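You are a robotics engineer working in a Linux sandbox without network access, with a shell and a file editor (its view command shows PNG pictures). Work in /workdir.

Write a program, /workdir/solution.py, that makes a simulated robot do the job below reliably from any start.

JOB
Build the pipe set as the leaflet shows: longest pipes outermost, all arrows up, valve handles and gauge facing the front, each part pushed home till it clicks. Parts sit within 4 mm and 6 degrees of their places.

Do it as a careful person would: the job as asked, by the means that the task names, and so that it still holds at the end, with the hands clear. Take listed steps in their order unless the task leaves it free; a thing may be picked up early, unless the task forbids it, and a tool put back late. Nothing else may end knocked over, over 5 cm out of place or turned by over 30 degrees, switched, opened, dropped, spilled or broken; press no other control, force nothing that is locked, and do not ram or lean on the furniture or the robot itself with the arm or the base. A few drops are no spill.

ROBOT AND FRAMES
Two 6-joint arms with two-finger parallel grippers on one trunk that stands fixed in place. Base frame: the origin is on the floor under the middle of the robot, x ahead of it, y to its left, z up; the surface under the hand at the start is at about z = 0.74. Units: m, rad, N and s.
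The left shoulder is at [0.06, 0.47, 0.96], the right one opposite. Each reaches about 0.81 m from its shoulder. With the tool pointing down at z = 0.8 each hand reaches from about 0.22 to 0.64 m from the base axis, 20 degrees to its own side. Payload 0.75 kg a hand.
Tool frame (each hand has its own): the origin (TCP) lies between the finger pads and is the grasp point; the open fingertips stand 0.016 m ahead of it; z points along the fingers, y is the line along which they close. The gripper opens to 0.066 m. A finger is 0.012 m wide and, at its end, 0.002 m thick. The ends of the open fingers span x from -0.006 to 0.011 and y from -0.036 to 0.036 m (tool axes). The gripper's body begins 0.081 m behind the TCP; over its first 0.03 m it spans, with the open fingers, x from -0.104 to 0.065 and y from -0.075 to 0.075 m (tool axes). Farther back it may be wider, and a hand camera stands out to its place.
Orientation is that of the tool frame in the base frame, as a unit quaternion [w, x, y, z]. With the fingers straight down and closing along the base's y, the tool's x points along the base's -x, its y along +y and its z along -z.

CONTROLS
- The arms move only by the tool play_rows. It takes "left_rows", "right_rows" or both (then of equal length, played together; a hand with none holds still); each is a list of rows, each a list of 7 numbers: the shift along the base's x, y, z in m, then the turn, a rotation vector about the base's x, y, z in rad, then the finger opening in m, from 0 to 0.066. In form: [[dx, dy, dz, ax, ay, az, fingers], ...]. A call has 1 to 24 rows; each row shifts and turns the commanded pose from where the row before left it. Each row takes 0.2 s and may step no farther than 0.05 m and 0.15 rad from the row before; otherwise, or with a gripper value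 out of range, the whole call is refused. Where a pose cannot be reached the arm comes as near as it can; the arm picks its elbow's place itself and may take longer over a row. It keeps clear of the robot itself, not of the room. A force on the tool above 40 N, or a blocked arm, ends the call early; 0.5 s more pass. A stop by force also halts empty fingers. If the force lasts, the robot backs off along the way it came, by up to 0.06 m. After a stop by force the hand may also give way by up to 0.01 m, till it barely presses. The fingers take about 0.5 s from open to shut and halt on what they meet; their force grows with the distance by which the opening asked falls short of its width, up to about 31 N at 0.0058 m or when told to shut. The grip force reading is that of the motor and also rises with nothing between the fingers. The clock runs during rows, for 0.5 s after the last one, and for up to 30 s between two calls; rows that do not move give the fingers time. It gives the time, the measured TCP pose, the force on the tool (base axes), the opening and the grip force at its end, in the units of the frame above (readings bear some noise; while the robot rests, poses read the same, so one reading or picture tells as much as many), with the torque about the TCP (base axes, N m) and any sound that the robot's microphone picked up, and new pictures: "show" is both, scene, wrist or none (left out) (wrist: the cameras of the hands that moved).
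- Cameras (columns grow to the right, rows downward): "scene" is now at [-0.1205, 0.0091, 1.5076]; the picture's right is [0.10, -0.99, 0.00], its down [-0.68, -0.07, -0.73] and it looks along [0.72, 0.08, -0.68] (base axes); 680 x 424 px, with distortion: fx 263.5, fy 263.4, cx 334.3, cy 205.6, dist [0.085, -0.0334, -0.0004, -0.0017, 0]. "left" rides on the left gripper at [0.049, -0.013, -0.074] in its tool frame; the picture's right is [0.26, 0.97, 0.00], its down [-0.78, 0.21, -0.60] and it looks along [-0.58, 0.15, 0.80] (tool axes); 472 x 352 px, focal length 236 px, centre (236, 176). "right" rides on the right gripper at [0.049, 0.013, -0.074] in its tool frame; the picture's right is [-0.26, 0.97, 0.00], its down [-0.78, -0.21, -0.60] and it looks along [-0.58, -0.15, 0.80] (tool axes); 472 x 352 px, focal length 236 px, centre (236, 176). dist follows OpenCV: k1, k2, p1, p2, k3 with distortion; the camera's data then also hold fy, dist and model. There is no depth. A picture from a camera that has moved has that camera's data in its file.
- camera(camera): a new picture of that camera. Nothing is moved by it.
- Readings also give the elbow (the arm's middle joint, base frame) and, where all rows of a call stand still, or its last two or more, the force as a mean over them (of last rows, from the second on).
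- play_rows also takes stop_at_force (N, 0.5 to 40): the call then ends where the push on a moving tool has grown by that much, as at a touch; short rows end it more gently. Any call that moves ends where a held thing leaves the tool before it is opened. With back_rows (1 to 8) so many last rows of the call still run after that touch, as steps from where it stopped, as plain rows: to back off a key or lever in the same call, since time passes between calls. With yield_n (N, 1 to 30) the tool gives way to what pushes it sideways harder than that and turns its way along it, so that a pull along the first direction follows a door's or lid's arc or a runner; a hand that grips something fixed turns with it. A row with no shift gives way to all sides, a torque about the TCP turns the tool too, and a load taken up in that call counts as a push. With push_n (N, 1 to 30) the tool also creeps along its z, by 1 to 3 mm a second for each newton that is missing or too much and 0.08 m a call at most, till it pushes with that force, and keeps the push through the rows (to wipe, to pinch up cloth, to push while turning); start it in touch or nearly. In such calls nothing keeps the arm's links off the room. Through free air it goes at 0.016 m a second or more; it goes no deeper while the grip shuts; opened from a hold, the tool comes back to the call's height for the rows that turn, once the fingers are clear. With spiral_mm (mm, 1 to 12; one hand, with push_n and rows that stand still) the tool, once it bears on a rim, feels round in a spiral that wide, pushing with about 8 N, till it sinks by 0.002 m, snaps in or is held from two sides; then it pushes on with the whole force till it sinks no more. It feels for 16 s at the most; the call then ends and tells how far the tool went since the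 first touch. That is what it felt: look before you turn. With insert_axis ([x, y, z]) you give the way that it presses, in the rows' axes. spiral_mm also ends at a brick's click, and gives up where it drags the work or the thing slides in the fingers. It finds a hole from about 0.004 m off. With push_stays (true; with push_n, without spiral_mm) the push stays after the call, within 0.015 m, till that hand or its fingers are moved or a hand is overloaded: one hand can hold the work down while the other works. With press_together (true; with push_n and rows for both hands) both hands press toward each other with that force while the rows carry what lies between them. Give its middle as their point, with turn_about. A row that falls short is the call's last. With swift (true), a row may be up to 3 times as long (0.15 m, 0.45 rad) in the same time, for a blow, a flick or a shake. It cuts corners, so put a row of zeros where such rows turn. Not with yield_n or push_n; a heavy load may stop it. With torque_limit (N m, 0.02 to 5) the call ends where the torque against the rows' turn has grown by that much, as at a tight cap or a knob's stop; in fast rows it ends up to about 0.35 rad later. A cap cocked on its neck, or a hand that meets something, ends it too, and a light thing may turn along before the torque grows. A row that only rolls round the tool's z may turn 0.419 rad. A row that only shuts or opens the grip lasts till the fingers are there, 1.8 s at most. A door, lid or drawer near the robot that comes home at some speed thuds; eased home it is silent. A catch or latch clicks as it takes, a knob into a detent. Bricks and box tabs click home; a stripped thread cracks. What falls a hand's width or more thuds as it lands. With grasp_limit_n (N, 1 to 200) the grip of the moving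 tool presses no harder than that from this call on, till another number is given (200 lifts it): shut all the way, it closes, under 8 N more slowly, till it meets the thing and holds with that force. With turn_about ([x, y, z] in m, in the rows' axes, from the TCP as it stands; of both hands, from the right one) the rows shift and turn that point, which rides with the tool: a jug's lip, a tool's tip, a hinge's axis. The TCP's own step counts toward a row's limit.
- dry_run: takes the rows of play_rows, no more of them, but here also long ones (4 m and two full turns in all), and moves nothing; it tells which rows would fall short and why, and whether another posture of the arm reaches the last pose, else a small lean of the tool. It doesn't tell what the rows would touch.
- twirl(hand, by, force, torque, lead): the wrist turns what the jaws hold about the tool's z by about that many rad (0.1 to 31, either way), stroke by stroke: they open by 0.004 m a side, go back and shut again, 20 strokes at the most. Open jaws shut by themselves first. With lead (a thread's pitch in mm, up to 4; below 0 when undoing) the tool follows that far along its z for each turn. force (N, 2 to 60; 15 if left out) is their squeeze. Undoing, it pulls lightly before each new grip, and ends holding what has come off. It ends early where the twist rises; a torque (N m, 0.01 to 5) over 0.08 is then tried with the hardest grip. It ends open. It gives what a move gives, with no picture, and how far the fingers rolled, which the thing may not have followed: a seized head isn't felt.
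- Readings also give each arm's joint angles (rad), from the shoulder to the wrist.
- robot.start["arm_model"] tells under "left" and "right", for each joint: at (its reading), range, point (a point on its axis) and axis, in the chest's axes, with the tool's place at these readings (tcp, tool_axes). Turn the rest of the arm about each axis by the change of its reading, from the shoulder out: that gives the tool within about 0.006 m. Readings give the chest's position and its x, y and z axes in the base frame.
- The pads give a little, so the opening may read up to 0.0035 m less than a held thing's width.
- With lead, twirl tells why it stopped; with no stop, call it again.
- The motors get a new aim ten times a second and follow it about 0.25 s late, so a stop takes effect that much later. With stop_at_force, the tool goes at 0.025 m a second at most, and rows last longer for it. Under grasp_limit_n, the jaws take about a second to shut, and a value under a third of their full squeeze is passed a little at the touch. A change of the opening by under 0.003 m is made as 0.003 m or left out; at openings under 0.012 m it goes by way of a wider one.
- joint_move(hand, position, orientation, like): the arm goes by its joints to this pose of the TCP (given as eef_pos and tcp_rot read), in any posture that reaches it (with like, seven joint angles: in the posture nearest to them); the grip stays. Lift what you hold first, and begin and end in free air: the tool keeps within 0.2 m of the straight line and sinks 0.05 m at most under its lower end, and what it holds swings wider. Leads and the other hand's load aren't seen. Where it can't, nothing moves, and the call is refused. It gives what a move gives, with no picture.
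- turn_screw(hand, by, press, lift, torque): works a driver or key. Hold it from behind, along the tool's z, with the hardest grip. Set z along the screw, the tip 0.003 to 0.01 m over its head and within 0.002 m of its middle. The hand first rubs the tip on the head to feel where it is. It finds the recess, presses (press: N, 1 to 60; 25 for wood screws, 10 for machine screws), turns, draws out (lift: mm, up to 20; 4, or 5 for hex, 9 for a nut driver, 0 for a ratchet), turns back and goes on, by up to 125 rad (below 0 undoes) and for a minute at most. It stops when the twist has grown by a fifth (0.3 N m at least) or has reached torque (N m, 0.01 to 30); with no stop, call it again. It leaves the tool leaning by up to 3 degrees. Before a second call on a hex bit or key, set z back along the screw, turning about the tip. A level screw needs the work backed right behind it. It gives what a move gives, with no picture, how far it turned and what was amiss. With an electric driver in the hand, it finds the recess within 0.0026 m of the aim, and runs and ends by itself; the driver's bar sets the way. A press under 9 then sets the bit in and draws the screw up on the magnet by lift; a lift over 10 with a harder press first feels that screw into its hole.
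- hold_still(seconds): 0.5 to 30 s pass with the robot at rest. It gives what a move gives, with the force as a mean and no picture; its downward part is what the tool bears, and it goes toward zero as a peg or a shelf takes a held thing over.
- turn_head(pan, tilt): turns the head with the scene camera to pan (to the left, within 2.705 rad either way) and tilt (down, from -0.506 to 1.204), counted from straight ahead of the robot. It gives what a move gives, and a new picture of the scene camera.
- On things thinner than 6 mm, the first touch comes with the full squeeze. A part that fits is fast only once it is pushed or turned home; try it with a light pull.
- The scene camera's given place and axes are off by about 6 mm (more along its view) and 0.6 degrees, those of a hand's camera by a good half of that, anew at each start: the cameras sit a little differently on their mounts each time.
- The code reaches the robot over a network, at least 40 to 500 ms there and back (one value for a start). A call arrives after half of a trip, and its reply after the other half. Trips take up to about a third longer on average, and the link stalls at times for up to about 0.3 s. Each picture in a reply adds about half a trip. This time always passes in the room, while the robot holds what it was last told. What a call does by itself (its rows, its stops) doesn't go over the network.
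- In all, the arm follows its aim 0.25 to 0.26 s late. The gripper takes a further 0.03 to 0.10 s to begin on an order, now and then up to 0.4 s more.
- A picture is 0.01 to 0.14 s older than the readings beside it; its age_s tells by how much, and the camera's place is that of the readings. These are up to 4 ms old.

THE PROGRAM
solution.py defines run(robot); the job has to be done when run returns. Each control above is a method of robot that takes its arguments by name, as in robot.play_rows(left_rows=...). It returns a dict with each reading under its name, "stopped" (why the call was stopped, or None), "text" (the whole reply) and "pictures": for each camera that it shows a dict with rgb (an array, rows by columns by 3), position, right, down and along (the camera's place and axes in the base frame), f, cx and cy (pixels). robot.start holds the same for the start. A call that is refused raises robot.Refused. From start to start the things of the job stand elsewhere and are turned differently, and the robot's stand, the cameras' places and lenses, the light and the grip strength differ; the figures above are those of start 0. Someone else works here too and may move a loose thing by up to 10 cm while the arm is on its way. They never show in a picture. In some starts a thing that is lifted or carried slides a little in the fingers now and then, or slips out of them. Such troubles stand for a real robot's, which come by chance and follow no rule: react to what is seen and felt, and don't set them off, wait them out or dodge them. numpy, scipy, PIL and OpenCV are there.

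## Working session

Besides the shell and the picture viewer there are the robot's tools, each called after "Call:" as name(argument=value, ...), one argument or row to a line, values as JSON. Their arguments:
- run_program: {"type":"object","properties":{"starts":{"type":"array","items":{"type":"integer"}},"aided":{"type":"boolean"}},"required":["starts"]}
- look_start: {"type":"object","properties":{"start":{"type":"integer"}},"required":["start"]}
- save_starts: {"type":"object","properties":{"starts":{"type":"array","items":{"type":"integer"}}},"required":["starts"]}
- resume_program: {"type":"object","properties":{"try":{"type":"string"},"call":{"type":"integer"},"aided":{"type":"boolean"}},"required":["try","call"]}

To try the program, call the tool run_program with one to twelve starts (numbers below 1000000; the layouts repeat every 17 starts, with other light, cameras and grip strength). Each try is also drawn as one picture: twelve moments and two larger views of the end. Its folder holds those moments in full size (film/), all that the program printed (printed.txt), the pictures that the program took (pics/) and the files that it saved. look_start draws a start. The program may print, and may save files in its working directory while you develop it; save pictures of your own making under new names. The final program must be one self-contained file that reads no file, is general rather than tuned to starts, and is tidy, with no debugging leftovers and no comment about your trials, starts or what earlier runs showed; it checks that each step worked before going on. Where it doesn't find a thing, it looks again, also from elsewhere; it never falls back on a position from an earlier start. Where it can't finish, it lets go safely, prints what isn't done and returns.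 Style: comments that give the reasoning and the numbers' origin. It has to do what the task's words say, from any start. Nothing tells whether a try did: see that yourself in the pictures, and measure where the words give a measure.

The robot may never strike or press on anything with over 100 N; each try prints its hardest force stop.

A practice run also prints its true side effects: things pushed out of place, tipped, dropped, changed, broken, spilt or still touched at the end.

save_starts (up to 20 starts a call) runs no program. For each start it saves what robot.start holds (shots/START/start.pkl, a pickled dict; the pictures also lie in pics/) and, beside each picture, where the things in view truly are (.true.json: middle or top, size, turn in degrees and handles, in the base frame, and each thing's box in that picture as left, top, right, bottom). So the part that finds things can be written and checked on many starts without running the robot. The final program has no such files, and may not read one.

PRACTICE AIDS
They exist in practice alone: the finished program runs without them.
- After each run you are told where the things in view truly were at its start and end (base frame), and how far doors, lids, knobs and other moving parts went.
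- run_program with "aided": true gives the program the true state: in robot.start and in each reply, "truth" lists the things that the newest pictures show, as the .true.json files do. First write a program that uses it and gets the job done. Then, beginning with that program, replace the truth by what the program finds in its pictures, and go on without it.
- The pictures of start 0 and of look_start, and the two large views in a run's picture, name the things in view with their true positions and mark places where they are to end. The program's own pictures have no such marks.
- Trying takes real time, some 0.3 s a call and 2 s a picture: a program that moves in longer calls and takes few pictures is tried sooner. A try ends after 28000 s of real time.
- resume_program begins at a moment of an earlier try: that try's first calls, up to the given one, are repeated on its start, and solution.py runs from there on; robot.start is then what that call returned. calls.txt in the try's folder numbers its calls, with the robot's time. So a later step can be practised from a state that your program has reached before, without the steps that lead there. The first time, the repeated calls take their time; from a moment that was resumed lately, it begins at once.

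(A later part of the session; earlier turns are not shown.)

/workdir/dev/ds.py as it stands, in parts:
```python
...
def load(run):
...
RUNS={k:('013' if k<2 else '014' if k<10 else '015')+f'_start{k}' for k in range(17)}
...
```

```bash
cd /workdir && cat dev/s/pa_work.py dev/s/pb_job.py dev/t16.py dev/t15.py dev/ds.py dev/rec.py dev/sheet.py solution.py
```

```text
# ----------------------------------------------------------------------------------------------
# Picking up, setting down and pushing home.
# ----------------------------------------------------------------------------------------------

class Fitter(World):
    def __init__(self, robot):
        self.board, holders, self.parts = pipe_set()
        super().__init__(robot, [self.board, *holders, *self.parts])

    def free_spots(self, part):
        """Places on the table with room for a part and a hand, spread over where the arms reach."""
        points = np.vstack([self.strange, *(apply(t.pose(), t.shape.points[::3]) for t in self.scene if t is not part)])
        grid = np.mgrid[0.27:0.6:0.02, -0.45:0.45:0.02].reshape(2, -1).T
        gap = tree_of(points[:, :2]).query(grid)[0] - norm(part.shape.points[:, :2]).max()
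        worth, spots = np.where(gap > 0.02, np.minimum(gap, 0.07) - 0.08 * abs(grid[:, 1]) + 1, 0), []
        while worth.any() and len(spots) < 10:
            spots.append(np.r_[grid[worth.argmax()], 0])
            worth[norm(grid - spots[-1][:2]) < 0.08] = 0
        return spots

    def next_move(self, part, daring):
        spaces = [self.space(arm, without=[part], others=[]) for arm in self.arms]
        turns = spin(2, TURNS[::3])
        rests = [part.pose(), part.base.pose() @ part.seat]
        # Straight to its seat if that is easy; else by way of standing it up; else by way of laying it down, too.
        for ways in ([], turns if part.front else turns[:1], turns @ spin(0, -np.pi / 2)):
            for spot, R in itertools.product(self.free_spots(part) if len(ways) else [], ways):
                rests.append(self.table.local @ pose(spot - Z * (part.shape.points @ R[2]).min(), R))
            rises = np.r_[LIFT, part.travel + HOVER, [LIFT] * (len(rests) - 2)]
            move = Planner(spaces, part, np.array(rests), rises, daring).best_move()
            if move.cost < (np.inf if len(ways) else SET_DOWN_COST + 3):
                return move
        raise Trouble("neither hand can take it to its place")
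# ----------------------------------------------------------------------------------------------
# The job.
# ----------------------------------------------------------------------------------------------

NUT, WAIST = 29.6, 22.6  # across a fitting's ribbed nut, and across its body
COVER_FOOT = 25          # where a cover comes to rest, counted from the foot of its pipe


def on_axis(*rows):
    """Sites to grip on a part's own axis, from rows of height, width and cost."""
    return [((0, 0, height), Z, width, cost, TURNS) for height, width, cost in rows]


def pipe(name, length, body, tape, base, seat):
    # The tape of the shortest pipes is in their middle, so only its arrows tell which end is up.
    arrows = dict(flip=Y, signs=((-9, 9), (-9, 9), (length - 39.5, length - 33)))
    shape = Shape(pipe_solids(length, body, tape), **arrows if length < 90 else dict(twins=[np.pi * Y]))
    # Held near its middle, a pipe does not swing in the fingers.
    sites = on_axis(*((h, 2 * PIPE_RADIUS, ((h - 0.6 * length) / 35) ** 2) for h in range(length - 12, 20, -11)))
    return Part(name, shape, tape, sites=sites, base=base, seat=pose(np.array(seat) * MM))


def top_of(thing):
    """Where, on its axis, the next part's foot comes to lie: a socket's depth below its top."""
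    return np.array([0, 0, round(2 * thing.shape.centre[2] / MM) - DEPTH])


def pipe_set():
    """The board, the two holders, and the parts in the leaflet's order."""
    board = Thing("board", Shape(board_solids(), [np.pi * Z]), flat=True)
    holders = [Thing("pipe stand", Shape(pipe_stand_solids()), flat=True),
               Thing("peg board", Shape(peg_board_solids(), [np.pi * Z]), flat=True)]

    def fitting(name, shape, key, base, sites, front=False):
        return Part(name, shape, key, front, sites=sites, base=base, seat=pose(top_of(base) * MM))

    risers = [pipe(name, length, body, tape, board, (x * PITCH, RUN_Y, RUN_Z + BEND - DEPTH))
              for name, length, body, tape, x in (
                  ("red taped copper pipe", 94, COPPER, RED, -0.5), ("blue taped copper pipe", 82, COPPER, BLUE, 0.5),
                  ("long copper pipe", 118, COPPER, RED, -1.5), ("long plastic pipe", 118, WHITE, BLUE, 1.5))]
    covers = [Part("collet cover on the " + riser.name, Shape(cover_solids(riser.key), [np.pi * Y]), riser.key,
                   sites=on_axis((6, 29, 0), (8, 29, 0.2)), base=riser, seat=pose(COVER_FOOT * MM * Z),
                   travel=(top_of(riser)[2] + DEPTH - COVER_FOOT) * MM) for riser in risers]
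    valves = [fitting(name, Shape(valve_solids(riser.key), flip=Y), riser.key, riser,
                      on_axis((18, NUT, 0.3), (38, WAIST, 0), (58, NUT, 0.2)), front=True)
              for name, riser in zip(("red service valve", "blue service valve"), risers)]
    check = fitting("check valve", Shape(check_valve_solids(), flip=Y, signs=((-13, 13), (-13, 13), (42, 49))),
                    YELLOW, risers[2], on_axis((18, NUT, 0.3), (41, WAIST, 0), (64, NUT, 0.3)))
    # Held by its flat faces, the gauge squares up to the fingers.
    dial = Shape(gauge_solids(), [a * DEG * Z for a in (-60, -30, 30, 60, 90)], Z, ((-15, 15), (-14, -12), (62, 92)))
    faces = [((0, -0.5, h), Z, 25, 0, [0]) for h in (70, 84)] + [((0, -0.5, h), Z, 25, 0, [np.pi]) for h in (70, 84)]
    gauge = fitting("gauge", dial, YELLOW, risers[3], on_axis((18, NUT, 1.5), (40, 20, 2.5)) + faces, front=True)
    uppers = [pipe("red taped plastic pipe", 82, WHITE, RED, valves[0], top_of(valves[0])),
              pipe("blue taped plastic pipe", 94, WHITE, BLUE, valves[1], top_of(valves[1]))]
    plug = fitting("blanking plug", Shape(plug_solids(), [np.pi * Y]), GREY, check, on_axis((38, 20, 0), (42, 20, 0.2)))
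    nuts = [((x, 0, 12), Z, NUT, 2, TURNS) for x in (-45, 45)] + [
        ((side * x, 0, BEND), X, NUT, cost, TURNS) for side in (-1, 1) for x, cost in ((17, 0.8), (23, 0))]
    bridge = fitting("test link", Shape(bridge_solids()), RED, uppers[0], nuts, front=True)
    bridge.seat[0, 3] = PITCH / 2 * MM
    return board, holders, [*risers, *covers, *valves, check, gauge, *uppers, plug, bridge]
from t15 import *
def loadf(k):
    L=pickle.load(open(f'/workdir/runs/{RUNS[k]}/log.pkl','rb'))
    w=Fitter(Fake(L[0][2]));P,w.table.local,w.strange,E=pickle.load(open(f'/workdir/dev/cache/found{k}.pkl','rb'))
    P=P[:3]+[P[i] for i in (3,4,5,6,9,10,11,12,13,14,15,16,7,8,17,18)]
    for s,p in zip(w.things,P): s.attach(w.table,p)
    return w
if __name__=='__main__':
  G=None
  for k in map(int,sys.argv[1:]):
    w=loadf(k);print('start',k,flush=True)
    if G:
        for p,g in zip(w.parts,G): p.__dict__['grips']=g
    else:
        t=time.process_time();G=[p.grips for p in w.parts];print([g.T.shape[:2] for g in G],time.process_time()-t)
    for p in w.parts:
        t=time.process_time();s=''
        try:
          for _ in range(8):
            m=w.next_move(p,0);arm=m.arm;T=m.place@m.grip;op=m.opening
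            q=joints_for(arm.side,T);sp=w.space(arm,[p],[]);g=apply(m.grip,[.003,0,.004])*1000
            s+=f" | {m.cost:.1f} {arm.side[0]} {m.kind} th{np.degrees(np.arctan2(-T[2,0],-T[2,2])):.0f} lw{leeway(q):.2f} rm{sp.room(q[None],op)[0]*1000:.0f}"+(f" h{g[2]:.0f}" if m.kind in('pick','take over') else '')
            for a in w.arms: a.held=None
            if m.kind in('pick','take over'):
                arm.reading=q-arm.errors[:6];p.attach(arm,m.place);arm.held=p;arm.release=op;arm.width=op-.015
            else:
                p.attach(w.table,m.place)
                if m.kind=='seat': break
        except Trouble as e: s+=' FAIL '+str(e)
        for a in w.arms: a.held=None
        p.parent=p.base;p.local=p.seat
        if len(sys.argv)==2 or s.count('|')!=2 or 'FAIL' in s: print(f'  {p.name[-26:]:26s} {time.process_time()-t:.1f}s',s,flush=True)
from t8 import *
def loadw(k,S=None):
    S=S or make();w,V=world(k,S);P,w.table.local,w.strange,E=pickle.load(open(f'/workdir/dev/cache/found{k}.pkl','rb'))
    for a,e in zip(w.arms,E): a.errors=e
    for v in V: v.place()
    for s,p in zip(S,P):
        if p is not None: s.attach(w.table,p)
    return w,V,S
def zoom(v,t,scene,n=300,r=None):
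    d=norm(v.eye-t.centre(v));r=(r or max(t.shape.radius*1.3,.022))/d*v.f;k=n/2/r;u0=v.project(t.centre(v))
    M=np.array([[-k,0,n/2+k*u0[0]],[0,-k,n/2+k*u0[1]]]);im=cv2.warpAffine(v.rgb,M,(n,n),flags=cv2.INTER_CUBIC)
    for x in outline(v,[t],scene,1.5)[1]@M[:,:2].T+M[:,2]: cv2.circle(im,tuple(np.round(x).astype(int)),1,(255,0,255),-1)
    return im
if __name__=='__main__':
  ims=[]
  for k,c in ((14,[.267,.384,.749]),(10,[.582,.33,.747]),(7,[.57,.414,.749])):
    w,V,S=loadw(k);t=S[17];ev=Evidence(V,w.table,w.scene);ks=ev.best_views(np.array(c))
    _,T,_=ev.guesses(t,(WHITE,GREY),[(np.array(c),ks)])[0];t.attach(w.table,T);near=[V[j] for j in ks]
    best_twin(near,t,w.scene);print([round(support(fit([v],{t:leave(.01,.01)},w.scene,4)[t]),2) for v in near],support(fit(V,{t:leave(2,2)},w.scene,4)[t]),support(fit(near,{t:leave(2,2)},w.scene,4)[t]))
    ims+=[zoom(v,t,w.scene) for v in near[:6]]
  sheet(ims,'/workdir/v/a.png',6,1)
"""Development: load a log into Views."""
import sys; sys.path.insert(0,'/workdir/dev')
import pickle, numpy as np, cv2
import sol
from sol import *
from sheet import sheet
np.set_printoptions(precision=3,suppress=True,linewidth=200)
class Fake:
    class Refused(Exception): pass
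    def __init__(s,start): s.start=start
def load(run):
    L=pickle.load(open(f'/workdir/runs/{run}/log.pkl','rb'))
    rig=Rig(Fake(L[0][2]));V=[];truth={}
    for n,k,r in L:
        if 'left_eef_pos' in r: rig.note(r)
        for c,p in (r.get('pictures') or {}).items():
            if c!='scene' and n!='start':
                a=rig.arms[c=='right'];v=View(p,a,rig.other(a));v.truth=r.get('truth');V.append(v)
    return rig,V,L
RUNS={k:('013' if k<2 else '014' if k<10 else '015')+f'_start{k}' for k in range(17)}
def showerr(rig):
    for a in rig.arms: print('  ',a.side[0],'dq',np.degrees(a.errors[:6]),'mount',a.errors[6:9]*1000,np.degrees(a.errors[9:]))
def sifted(k):
    rig,V,L=load(RUNS[k]);E,H=pickle.load(open(f'/workdir/dev/cache/sift{k}.pkl','rb'))
    for a,e in zip(rig.arms,E): a.errors=e
    for v in V: v.place()
    return rig,V,H
def truths(V):
    tr={}
    for v in V:
        for t in v.truth or []: tr[t['name']+str(t['centre'])]=t
    return list(tr.values())
def overlay(v,scene,wanted=None,scale=2,box=None,gap=2,flip=True):
    P,u,n,a,b,o=outline(v,wanted or scene,scene,gap)
    im=cv2.resize(v.rgb,None,fx=scale,fy=scale,interpolation=cv2.INTER_CUBIC)
    for x in (u+.5)*scale-.5: im[int(round(x[1])),int(round(x[0]))]=(255,0,255);im[int(round(x[1])),int(round(x[0]))+1]=(255,0,255)
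    if box is not None:
        c,r=box;c=np.round((v.project(c)+.5)*scale).astype(int);r=int(r*scale)
        im=np.pad(im,((1000,1000),(1000,1000),(0,0)))[c[1]+1000-r:c[1]+1000+r,c[0]+1000-r:c[0]+1000+r]
    return im[::-1,::-1] if flip else im
COL=np.array([(0,110,0),(230,150,40),(255,255,255),(130,50,10),(255,0,0),(0,0,255),(255,255,0),(130,130,170),(0,0,0),(90,0,90),(255,150,200)])
def classes(v): return (v.arm.palette.likeness(v.rgb.astype(np.float32))@COL).astype(np.uint8)[::-1,::-1]
def rectify(v,T,x,z,y=0,k=6):
    """Picture resampled on the plane y=const of frame T; x,z ranges in mm."""
    X_,Z_=np.meshgrid(np.arange(x[0],x[1],1/k),np.arange(z[1],z[0],-1/k))
    P=apply(T,np.stack([X_,0*X_+y,Z_],-1).reshape(-1,3)*MM);u=v.project(P).reshape(*X_.shape,2).astype(np.float32)
    return cv2.remap(v.rgb,u,None,cv2.INTER_CUBIC)
def ticks(im,x,z,k=6,step=10):
    im=np.ascontiguousarray(im)
    for a in range(-200,200,step):
        if x[0]<=a<x[1]: c=int((a-x[0])*k);im[::4,c]=(0,255,255);cv2.putText(im,str(a),(c+1,im.shape[0]-3),0,.35,(0,255,255))
        if z[0]<a<=z[1]: r=int((z[1]-a)*k);im[r,::4]=(0,255,255);cv2.putText(im,str(a),(1,r-1),0,.35,(0,255,255))
    return im
def world(k,things):
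    L=pickle.load(open(f'/workdir/runs/{RUNS[k]}/log.pkl','rb'))
    w=World(Fake(L[0][2]),things);V=[]
    for n,kw,r in L[1:]:
        if 'left_eef_pos' in r: w.note(r)
        for c,p in (r.get('pictures') or {}).items():
            a=w.arms[c=='right'];v=View(p,a,w.other(a));v.truth=r.get('truth');V.append(v)
    return w,V
def topview(w,k=500):
    im=np.zeros((int(.85*k),int(1.7*k),3),np.uint8)+40
    px=lambda P:(np.clip(((.95-P[:,0])*k).astype(int),0,im.shape[0]-1),np.clip(((.85-P[:,1])*k).astype(int),0,im.shape[1]-1))
    P=w.strange[np.argsort(w.strange[:,2])]
    for p in P:
        r,c=px(p[None]);cv2.circle(im,(int(c[0]),int(r[0])),3,[int(x) for x in cv2.applyColorMap(np.uint8([[(p[2]-.74)*600]]),cv2.COLORMAP_JET)[0,0,::-1]],-1)
    for t in w.scene:
        P=apply(t.pose(),t.shape.points);o=np.argsort(P[:,2]);r,c=px(P[o])
        for a in (0,-1): im[r+a,c]=im[r+a,c-1]=COL[t.shape.materials[o]]
    return im
"""Development only: a recording proxy for the robot."""
import pickle
class Rec:
    def __init__(s,robot): s._r=robot;s.start=robot.start;s.Refused=robot.Refused;s.log=[('start',{},robot.start)]
    def __getattr__(s,n):
        f=getattr(s._r,n)
        def g(**k):
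            r=f(**k);s.log.append((n,k,r));return r
        return g
    def save(s,n='log.pkl'): pickle.dump(s.log,open(n,'wb'))
import pickle,sys,cv2,numpy as np
def sheet(ims,out,cols=4,scale=1,labels=None):
    ims=[cv2.resize(np.ascontiguousarray(i),None,fx=scale,fy=scale,interpolation=cv2.INTER_CUBIC) if scale!=1 else np.ascontiguousarray(i).copy() for i in ims]
    h=max(i.shape[0] for i in ims);w=max(i.shape[1] for i in ims)
    rows=(len(ims)+cols-1)//cols
    W=np.zeros((rows*h,cols*w,3),np.uint8)
    for j,i in enumerate(ims):
        if labels: cv2.putText(i,str(labels[j]),(3,14),0,0.5,(255,255,0),1)
        W[j//cols*h:j//cols*h+i.shape[0],j%cols*w:j%cols*w+i.shape[1]]=i
    cv2.imwrite(out,W[...,::-1])
if __name__=='__main__':
    L=pickle.load(open(sys.argv[1]+'/log.pkl','rb'))
    idx=[int(x) for x in sys.argv[2].split(',')]
    cols=int(sys.argv[3]) if len(sys.argv)>3 else 4
    sc=float(sys.argv[4]) if len(sys.argv)>4 else 1
    ims=[];lab=[]
    for i in idx:
        for c,p in L[i][2].get('pictures',{}).items():
            ims.append(p['rgb'] if c=='scene' else p['rgb'][::-1,::-1]);lab.append(f'{i} {c}')
    sheet(ims,'/workdir/v/a.png',cols,sc,lab)
import sys; sys.path.insert(0,'/workdir/dev')
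from t8 import *
from rec import Rec
def run(robot):
    robot=Rec(robot);w=World(robot,make());out=[]
    try:
        w.take_in(w.survey());L,R=w.arms
        for a in w.arms: w.park(a)
        N={t.name:t for t in w.scene}
        for name,arm,azs in (('red service valve',R,(0,-90,90)),('push-on gauge',R,(0,-80,-45)),('test link',R,(0,90,180)),('blue collet cover',R,(0,)),('check valve',R,(0,)),('grey blanking plug',L,(0,90,180)),('red collet cover',L,(0,90))):
            if name not in N: continue
            t=N[name];w.park(w.other(arm))
            if 'cover' in name: t=min([x for x in w.scene if x.name==name],key=lambda x:norm(x.centre()-SHOULDER[arm.side]))
            for az in azs:
                d0=spin(2,az*DEG)@-X
                if name in('red service valve','push-on gauge'): d0=t.pose()[:3,:3]@spin(2,az*DEG)@-Y
                el=.9 if 'link' in name or 'check' in name else .15
                d0=unit(d0+el*Z)
                q,s=w.viewpoint(arm,apply(t.pose(),t.shape.points[::30]),.10,lambda d:np.exp(-(angle_between(d,d0)/.35)**2))
                if q is None: continue
                try: w.go(arm,q,WIDE)
                except Trouble as e: print(name,e);continue
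                v,=w.pictures(arm);r=fit([v],{t:leave(1,1)},w.scene,5)[t];print(name,az,r.round(),round(norm(v.eye-t.centre()),3),(twist_between(arm.T,tool_pose(arm.side,q))*1000).round(1))
                out.append((name,t.pose(),v.rgb,v.T,v.f,v.middle))
        for a in w.arms: w.park(a)
        pickle.dump(out,open('close.pkl','wb'))
        w.go(L,posture(L,.33,.06,.98,-70,70),.03);w.go(R,posture(R,.33,.06,.95,-70,80),.03)
        V=w.pictures(L,R);print([(twist_between(v.arm.mount,v.mount)*1000).round(1) for v in V])
        print(robot.dry_run(left_rows=[[0,-.01,0,0,0,0,.03]]*16)['text'][:600])
        print(robot.dry_run(left_rows=[[0,0,-.03,0,0,0,.03]]+[[0,-.01,0,0,0,0,.03]]*16)['text'][:600])
        for a in w.arms: w.park(a)
        for x in (.2,.16,.12):
            print(x,robot.dry_run(left_rows=[[*twist_between(L.T,pose([x,.15,.95],tool_axes(-1.2,0))),.03]]+[[0,0,-.01,0,0,0,.03]]*20)['text'][:400])
        print(robot.dry_run(left_rows=[[*twist_between(L.T,pose([.33,.38,.8],tool_axes(0,0))),.03]]+[[-.01,0,0,0,0,0,.03]]*20)['text'][:400])
    finally: robot.save()
```

View /workdir/v/leaflet.png

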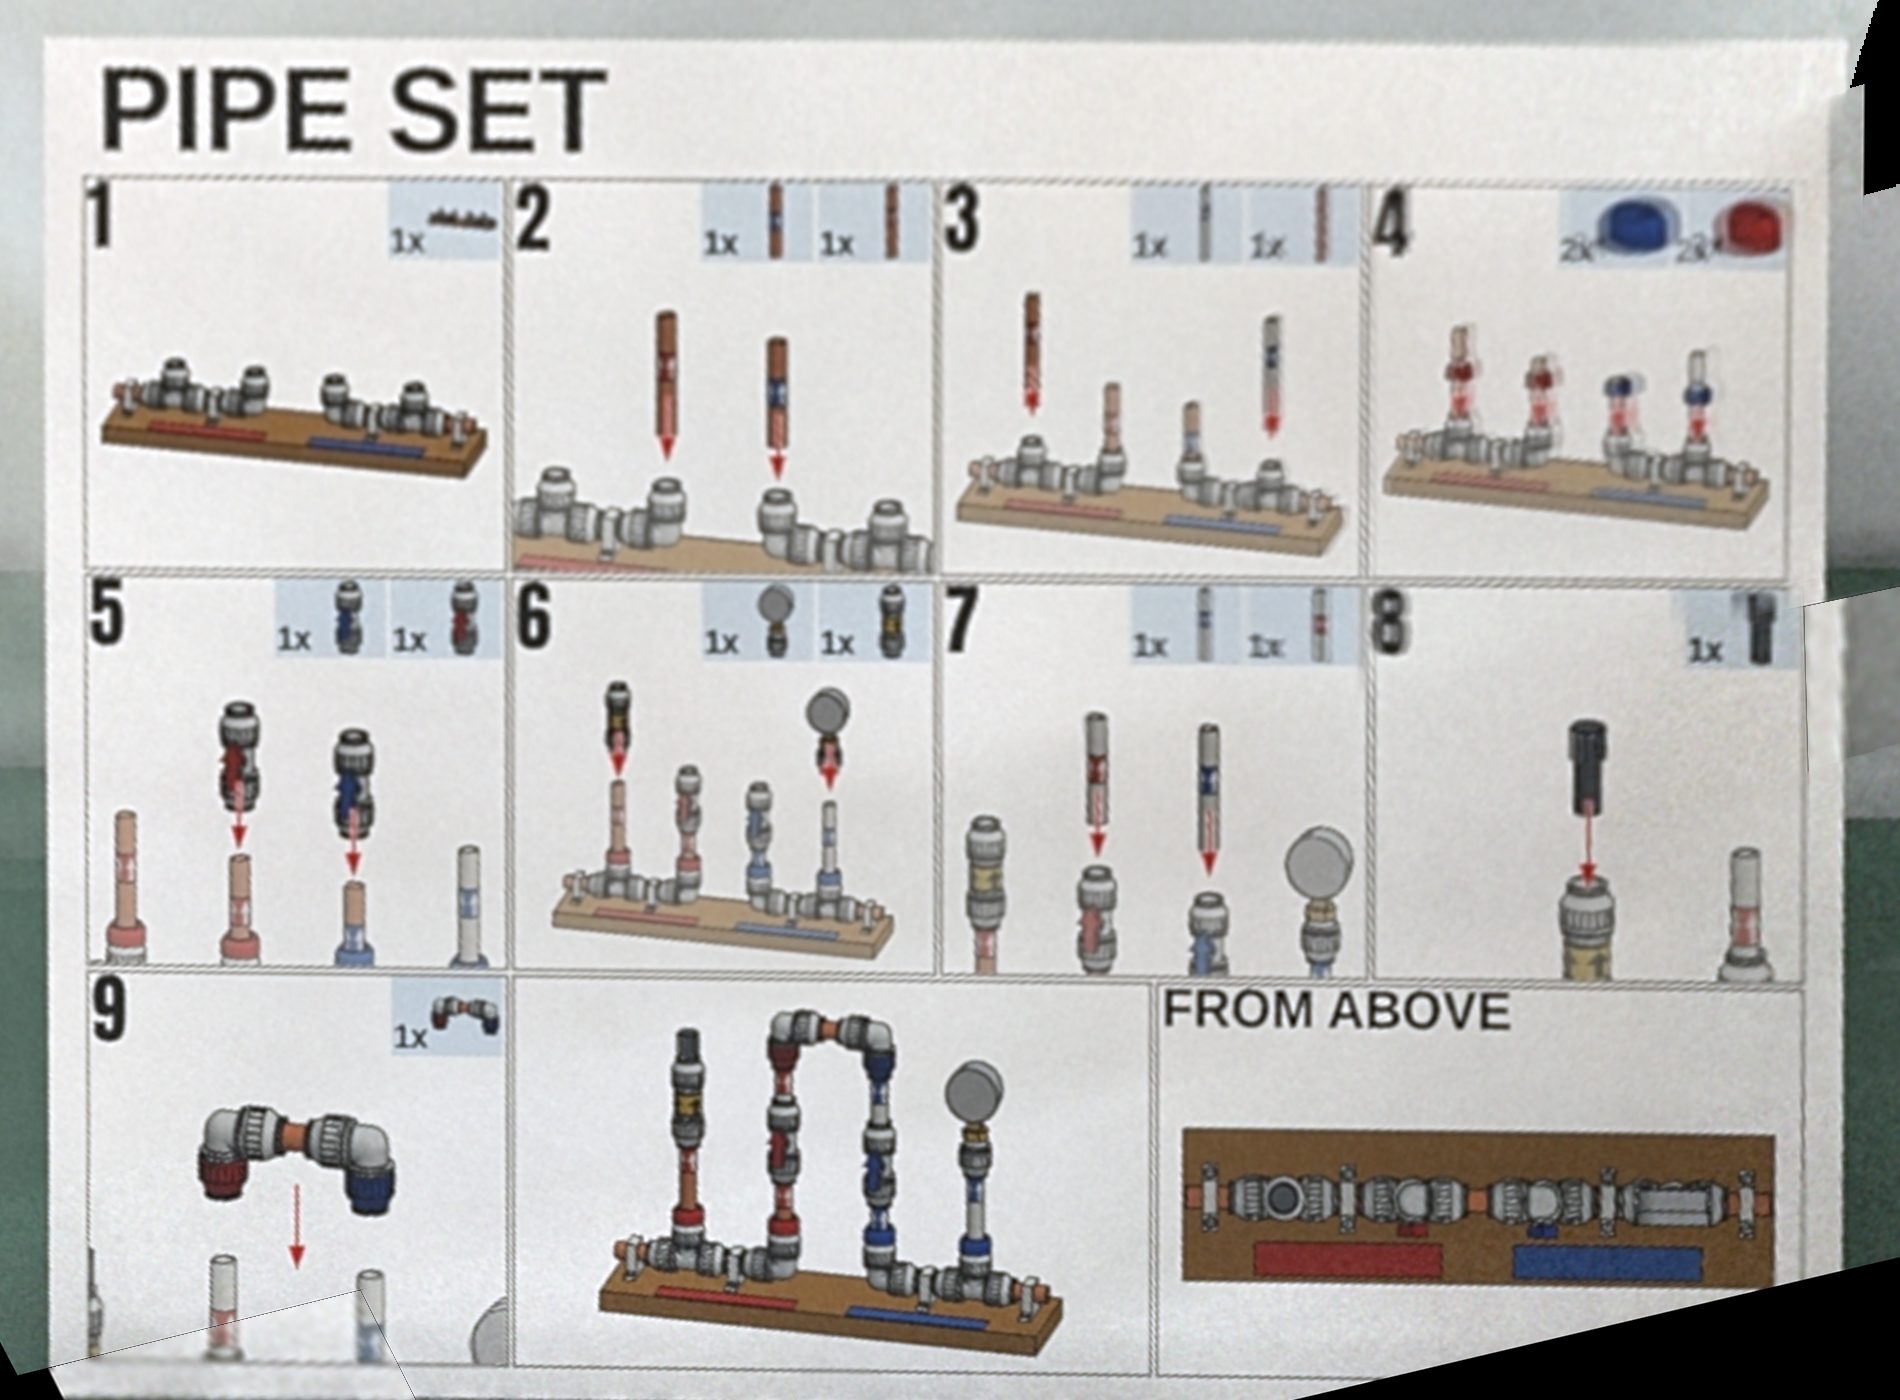

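View /workdir/start0/pics/000_scene.png

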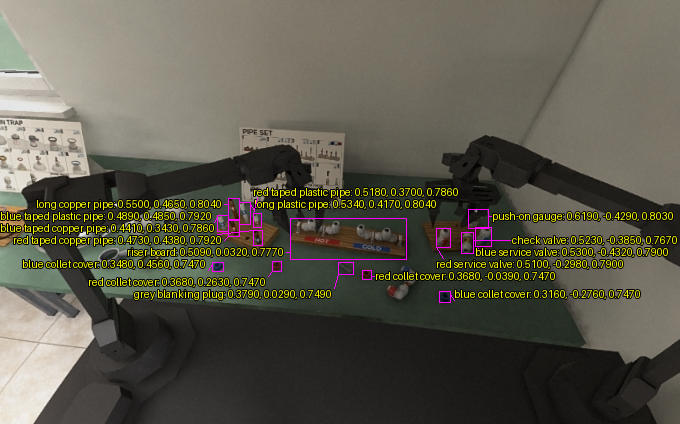

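```bash
cd /workdir && ls runs && cat runs/012*/printed.txt | head -80; ls runs/012*; cat dev/ctl.py
```

```text
002_start1
003_start0
004_start0
005_start0
005_start2
006_start0
006_start7
006_start8
007_start0
008_start0
009_start0
010_start0
011_start0
011_start5
012_start0
013_start0
013_start1
014_start2
014_start3
014_start4
014_start5
014_start6
014_start7
014_start8
014_start9
015_start10
015_start11
015_start12
015_start13
015_start14
015_start15
015_start16
016_start0
[0.4 0.  1. ] [ 1.   0.5  1.1 -0.   1.   0.1]
[0.4 0.  1. ] [ 1.   0.5  1.4 -0.1  0.3  0.1]
OFF 21 [ 0.7  0.5  1.3  0.   0.8 -3. ] [ 0.7  0.5  1.3  0.   0.8 -0. ] [ 0.   0.  -0.1 -0.   0.1  0. ] []
calls.txt
film
film.png
log.pkl
pics
printed.txt
solution.py
from lib import *
np.set_printoptions(precision=1,suppress=True,linewidth=200)
PLAY=np.array([6,12,9,3.5,3.5,7])*1e-3
def fine_q(r,h):
    q=joints(r,h);p,R=fk(h,q);W=np.r_[[1e4]*3,[1e3]*3]
    e=np.r_[r[h+'_eef_pos']-p,lg(q2R(r[h+'_tcp_rot'])@R.T)]
    return q+np.linalg.lstsq(np.r_[jac(h,q)*W[:,None],np.eye(6)/5e-4],np.r_[e*W,np.zeros(6)],rcond=None)[0]
class Arm:
    def __init__(s,b,h,dq):
        s.b=b;s.h=h;s.dq=dq;s.qc=s.q.copy();s.s=np.zeros(6);s.w=b.r[h+'_gripper_width']
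    @property
    def q(s): return fine_q(s.b.r,s.h)
    def pose(s): return fk(s.h,s.q+s.dq)
    @property
    def F(s): return np.array(s.b.r.get(s.h+'_mean force',s.b.r[s.h+'_ft_force']))
    def solve(s,p,R):
        q=ik(s.h,p,R)
        assert q is not None and q[4]>.25 and (q>LO).all() and (q<HI).all(),(p,R,q)
        return q-s.dq
    def send(s,Q,still=1,w=None,v=.04,**k):
        if w is not None: s.w=w
        rows=[];a=s.qc
        for c in Q: rows+=jrows(s.h,a,c,s.w,v);a=c
        rows+=[[0]*6+[s.w]]*still;q0=s.q
        while len(rows)>24: s.b.call('play_rows',**{s.h+'_rows':rows[:20]}); rows=rows[20:]
        r=s.b.call('play_rows',**{s.h+'_rows':rows},**k)
        d=s.q-q0
        s.s=np.clip(s.s+(a-s.qc-d)/PLAY,-1,1);s.s=np.where(abs(d)>.004,np.sign(d),s.s);s.qc=a
        n=notes(r)
        if n or r['stopped']: print('   NOTE',len(s.b.log)-1,n,r['stopped'])
        return r
    def follow(s,path,**k):
        Q=[];q=s.q;st=s.s.copy();qc=s.qc.copy()
        for t in path:
            d=t-q;new=np.where(abs(d)>.0007,np.sign(d),st);qc=qc+d+PLAY*(new-st);Q.append(qc);q=t;st=new
        return s.send(Q,**k)
    def goto(s,p,R,fix=0,**k):
        t=s.solve(p,R);r=s.follow([t],**(k if not fix else {}))
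        for i in range(fix):
            print('      err',(s.pose()[0]-p)*1000,np.degrees(lg(s.pose()[1]@R.T)),(s.q-t)*1000)
            r=s.follow([t],**(k if i==fix-1 else {}))
        print('   at',len(s.b.log)-1,np.array(p)*1000,'err',(s.pose()[0]-p)*1000,np.degrees(lg(s.pose()[1]@R.T)),(s.q-t)*1000,'F',s.F)
        return r
    def line(s,p,R,step=.01,**k):
        p0,R0=s.pose();n=int(np.linalg.norm(p-p0)/step)+1;a=lg(R@R0.T)
        r=s.follow([s.solve(p0+(p-p0)*i/n,rv(a*i/n)@R0) for i in range(1,n+1)],**k)
        print('   ln',len(s.b.log)-1,np.array(p)*1000,'err',(s.pose()[0]-p)*1000,np.degrees(lg(s.pose()[1]@R.T)),'F',s.F)
        return r
    def grip(s,w,n=3,**k):
        r=s.send([],still=n,w=w,**k);print('   grip',r[s.h+'_gripper_width'],r[s.h+'_gripper_force']);return r
def truth(r,name):
    return [t for t in r['truth'] if t['name']==name]
def tt(r,*names):
    for n in names:
        for t in truth(r,n): print('      T',n,np.array(t['centre'])*1000,t['yaw'],t['tilt'])
def sock(t,x,z=.075): return np.array([*t['centre'][:2],.74])+Rz(t['yaw'])@[x,.005,z]
```

```bash
cd /workdir && python3 - <<'E'
import pickle,glob
for d in sorted(glob.glob('runs/*')):
    try: L=pickle.load(open(d+'/log.pkl','rb'))
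    except Exception as e: print(d,'-');continue
    n=0
    for i,(nm,k,r) in enumerate(L):
        if r.get('heard') or r.get('stopped'):
            print(d,i,nm,{a:b for a,b in k.items() if 'rows' not in a},r.get('heard'),r.get('stopped'));
            if n==0: print(r['text'][:1500]); print([x for x in r if x not in('text','pictures')])
            n+=1
    if d>'runs/013': break
E
```

```text
runs/002_start1 -
runs/003_start0 -
runs/005_start0 -
runs/005_start2 -
runs/009_start0 1 play_rows {'push_n': 25, 'spiral_mm': 4, 'insert_axis': [0, 0, -1], 'show': 'both'} None stopped in row 4 (left hand): it sank and bears again, or is held from two sides; the commanded pose is now the measured one
time_s: 37.5
left_eef_pos: [0.5222, 0.0667, 0.8608]
left_tcp_rot: [0.32, 0.303, 0.896, -0.049]
left_ft_force: [-0.2, -0.4, -0.4]
left_mean force: [-0.57, 1.04, 9.09]
left_torque: [-0.11, -0.24, -0.01]
left_gripper_width: 0.0134
left_gripper_force: 31.0
left_joint angles: [0.775, 0.66, 0.0, 1.403, -0.403, 0.473, 0.426]
left_elbow: [0.2248, 0.308, 1.1608]
right_eef_pos: [0.3561, -0.2184, 1.0362]
right_tcp_rot: [-0.008, -0.003, 1.0, -0.008]
right_ft_force: [-0.9, -0.8, -0.3]
right_mean force: [-0.23, -0.49, -0.03]
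right_torque: [-0.01, -0.01, 0.02]
right_gripper_width: 0.066
right_gripper_force: 0.1
right_joint angles: [0.705, 0.113, 0.0, 1.508, -0.002, 1.543, 0.696]
right_elbow: [0.131, -0.4091, 1.251]
left joints allow a turn about the tool's z of: [3.491, -2.618]
the left tool went since the first touch: [0.0054, -0.0049, -0.019]
chest position: [-0.0002, 0.0002, 0.9601]
chest axes: [[1.0, 0.0, 0.0001], [0.0, 1.0, 0.0], [-0.0001, 0.0, 1.0]]
head pan, tilt: [0.105, 0.754]
stopped in row 4 (left hand): it sank and bears again, or is held from two sides; the commanded pose is now the measured one
['stopped', 'time_s', 'left_eef_pos', 'left_tcp_rot', 'left_ft_force', 'left_mean force', 'left_torque', 'left_gripper_width', 'left_gripper_force', 'left_joint angles', 'left_elbow', 'right_eef_pos', 'right_tcp_rot', 'right_ft_force', 'right_mean force', 'right_torque', 'right_gripper_width', 'right_gripper_force', 'right_joint angles', 'right_elbow', "left joints allow a turn about the tool's z of", 'the left tool went since the first touch', 'chest position', 'chest axes', 'head pan, tilt', 'stopped in row 4 (left hand)', 'truth']
runs/010_start0 0 start {} None stopped in row 4 (left hand): it sank and bears again, or is held from two sides; the commanded pose is now the measured one
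time_s: 37.5
left_eef_pos: [0.5224, 0.0667, 0.8612]
left_tcp_rot: [0.321, 0.303, 0.896, -0.05]
left_ft_force: [-0.1, 0.6, 0.4]
left_mean force: [-0.57, 1.04, 8.88]
left_torque: [-0.1, -0.21, -0.04]
left_gripper_width: 0.0134
left_gripper_force: 31.1
left_joint angles: [0.775, 0.66, 0.0, 1.403, -0.403, 0.473, 0.426]
left_elbow: [0.225, 0.3081, 1.1609]
right_eef_pos: [0.3561, -0.2184, 1.0362]
right_tcp_rot: [-0.008, -0.004, 1.0, -0.008]
right_ft_force: [-0.5, 0.7, -0.1]
right_mean force: [-0.3, -0.58, 0.14]
right_torque: [0.02, 0.0, 0.01]
right_gripper_width: 0.066
right_gripper_force: 0.1
right_joint angles: [0.705, 0.113, 0.0, 1.508, -0.002, 1.543, 0.696]
right_elbow: [0.131, -0.409, 1.2507]
left joints allow a turn about the tool's z of: [3.491, -2.618]
the left tool went since the first touch: [0.0054, -0.0049, -0.019]
chest position: [-0.0002, 0.0002, 0.9601]
chest axes: [[1.0, 0.0, 0.0001], [0.0, 1.0, 0.0], [-0.0001, 0.0, 1.0]]
head pan, tilt: [0.105, 0.754]
stopped in row 4 (left hand): it sank and bears again, or is held from two sides; the commanded pose is now the measured one
['stopped', 'time_s', 'left_eef_pos', 'left_tcp_rot', 'left_ft_force', 'left_mean force', 'left_torque', 'left_gripper_width', 'left_gripper_force', 'left_joint angles', 'left_elbow', 'right_eef_pos', 'right_tcp_rot', 'right_ft_force', 'right_mean force', 'right_torque', 'right_gripper_width', 'right_gripper_force', 'right_joint angles', 'right_elbow', "left joints allow a turn about the tool's z of", 'the left tool went since the first touch', 'chest position', 'chest axes', 'head pan, tilt', 'stopped in row 4 (left hand)', 'truth', 'arm_model']
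runs/010_start0 6 play_rows {} snap None
runs/010_start0 10 play_rows {} None stopped in row 3 (left hand): the force on the tool passed its limit at 40 N (the readings are from after the stop); the commanded pose is now the measured one
runs/011_start0 -
runs/011_start5 -
```

```bash
cd /workdir && cat runs/012_start0/calls.txt | head -12 | cut -c1-200; cat dev/t8.py; python3 - <<'E'
import sys; sys.path.insert(0,'dev')
import pickle,collections
from ds import RUNS
C=collections.defaultdict(list)
for k in range(17):
    L=pickle.load(open(f'runs/{RUNS[k]}/log.pkl','rb'))
    tr={}
    for n,kw,r in L:
        for t in r.get('truth') or []: tr[t['name']+str([round(x,2) for x in t['centre']])]=t
    for t in tr.values(): C[t['name']].append(round(t.get('tilt',0)))
    if k==0: print(list(tr.values())[0]);print(list(tr.values())[5])
for n,v in C.items(): print(n,collections.Counter(v))
E
```

```text
1 2.4 s play_rows
2 5.3 s play_rows
3 10.5 s play_rows
4 11.0 s camera
5 13.9 s play_rows
6 14.3 s camera
7 17.3 s play_rows
8 17.8 s camera
9 20.8 s play_rows
10 21.3 s camera
11 24.3 s play_rows
12 24.8 s camera
from ds import *
import time
def make():
    P=lambda L,*a:Shape(pipe_solids(L,*a),(),Y,((-9,9),(-9,9),(L-39.5,L-33))) if L<90 else Shape(pipe_solids(L,*a),[np.pi*Y])
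    return [Thing('riser board',Shape(board_solids(),[np.pi*Z]),WOOD,True,True),Thing('stand',Shape(pipe_stand_solids(),()),WOOD,True,True),Thing('pegs',Shape(peg_board_solids(),[np.pi*Z]),WOOD,True,True),
    Thing('red taped copper pipe',P(94,COPPER,RED),RED),Thing('blue taped copper pipe',P(82,COPPER,BLUE),BLUE),Thing('long copper pipe',P(118,COPPER,RED),RED),Thing('long plastic pipe',P(118,WHITE,BLUE),BLUE),
    Thing('red taped plastic pipe',P(82,WHITE,RED),RED),Thing('blue taped plastic pipe',P(94,WHITE,BLUE),BLUE),
    *[Thing(n+' collet cover',Shape(cover_solids(c),[np.pi*Y]),c) for n,c in (('red',RED),('blue',BLUE))*2],
    *[Thing(n+' service valve',Shape(valve_solids(c),(),Y),c,True) for n,c in (('red',RED),('blue',BLUE))],
    Thing('check valve',Shape(check_valve_solids(),(),Y,((-13,13),(-13,13),(42,49))),YELLOW),Thing('push-on gauge',Shape(gauge_solids(),[a*DEG*Z for a in (-60,-30,30,60,90)],Z,((-15,15),(-14,-12),(62,92))),YELLOW,True),Thing('grey blanking plug',Shape(plug_solids(),[np.pi*Y]),GREY),Thing('test link',Shape(bridge_solids(),()),RED,True)]
if __name__=='__main__':
  for k in map(int,sys.argv[1:]):
    S=make();w,V=world(k,S);t=time.process_time()
    F=w.take_in(V);tr=truths(V);print('start',k,round(time.process_time()-t),'s')
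    b=[t for t in tr if 'board' in t['name']][0];A=pose([*b['centre'][:2],.74],spin(2,b['yaw']*DEG))@inv(S[0].pose())
    for s in S:
        if s.local is None: print('  MISSING',s.name);continue
        if s.flat: continue
        T=A@s.pose();c=apply(T,s.shape.centre);cand=[t for t in tr if t['name']==s.name];e='';tilt=np.degrees(np.arccos(T[2,2]));bad=False
        if cand:
            t=min(cand,key=lambda t:norm(c-t['centre']));d=(c-t['centre'])*1000;e=f"{d.round(0)} tilt {tilt:.0f}/{t['tilt']}";bad=norm(d)>9 or abs(tilt-t['tilt'])>6
            if s.front or t['tilt']>30:
                y=np.degrees(np.arctan2(T[1,0],T[0,0]));e+=f" yaw {y:.0f}/{t['yaw']}"
                if s.front and abs((y-t['yaw']+180)%360-180)>6: bad=True
        if bad or len(sys.argv)==2 or F[s][1]<.6: print(f'  {"BAD" if bad else "   "} {s.name:24s}',np.round(F[s][:2],2),F[s][2],e)
    pickle.dump(([s.pose() if s.local is not None else None for s in S],w.table.local,w.strange,[a.errors for a in w.arms]),open(f'cache/found{k}.pkl','wb'))
{'name': 'riser board', 'centre': [0.509, 0.032, 0.777], 'size': [0.41, 0.1, 0.075], 'yaw': -94.0, 'tilt': 0, 'foot_top_z': [0.74, 0.815]}
{'name': 'red collet cover', 'centre': [0.368, 0.263, 0.747], 'size': [0.029, 0.029, 0.013], 'yaw': 143.0, 'tilt': 0, 'foot_top_z': [0.74, 0.753]}
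riser board Counter({0: 17})
red taped copper pipe Counter({0: 17})
blue taped copper pipe Counter({0: 17})
long copper pipe Counter({0: 17})
long plastic pipe Counter({0: 17})
red collet cover Counter({0: 34})
blue collet cover Counter({0: 34})
red service valve Counter({0: 8, 90: 5, 73: 3, 108: 1})
blue service valve Counter({0: 12, 108: 3, 79: 1, 73: 1})
check valve Counter({0: 11, 90: 4, 95: 2})
push-on gauge Counter({0: 15, 90: 2})
red taped plastic pipe Counter({0: 17})
blue taped plastic pipe Counter({0: 17})
grey blanking plug Counter({85: 17})
test link Counter({90: 2})
```

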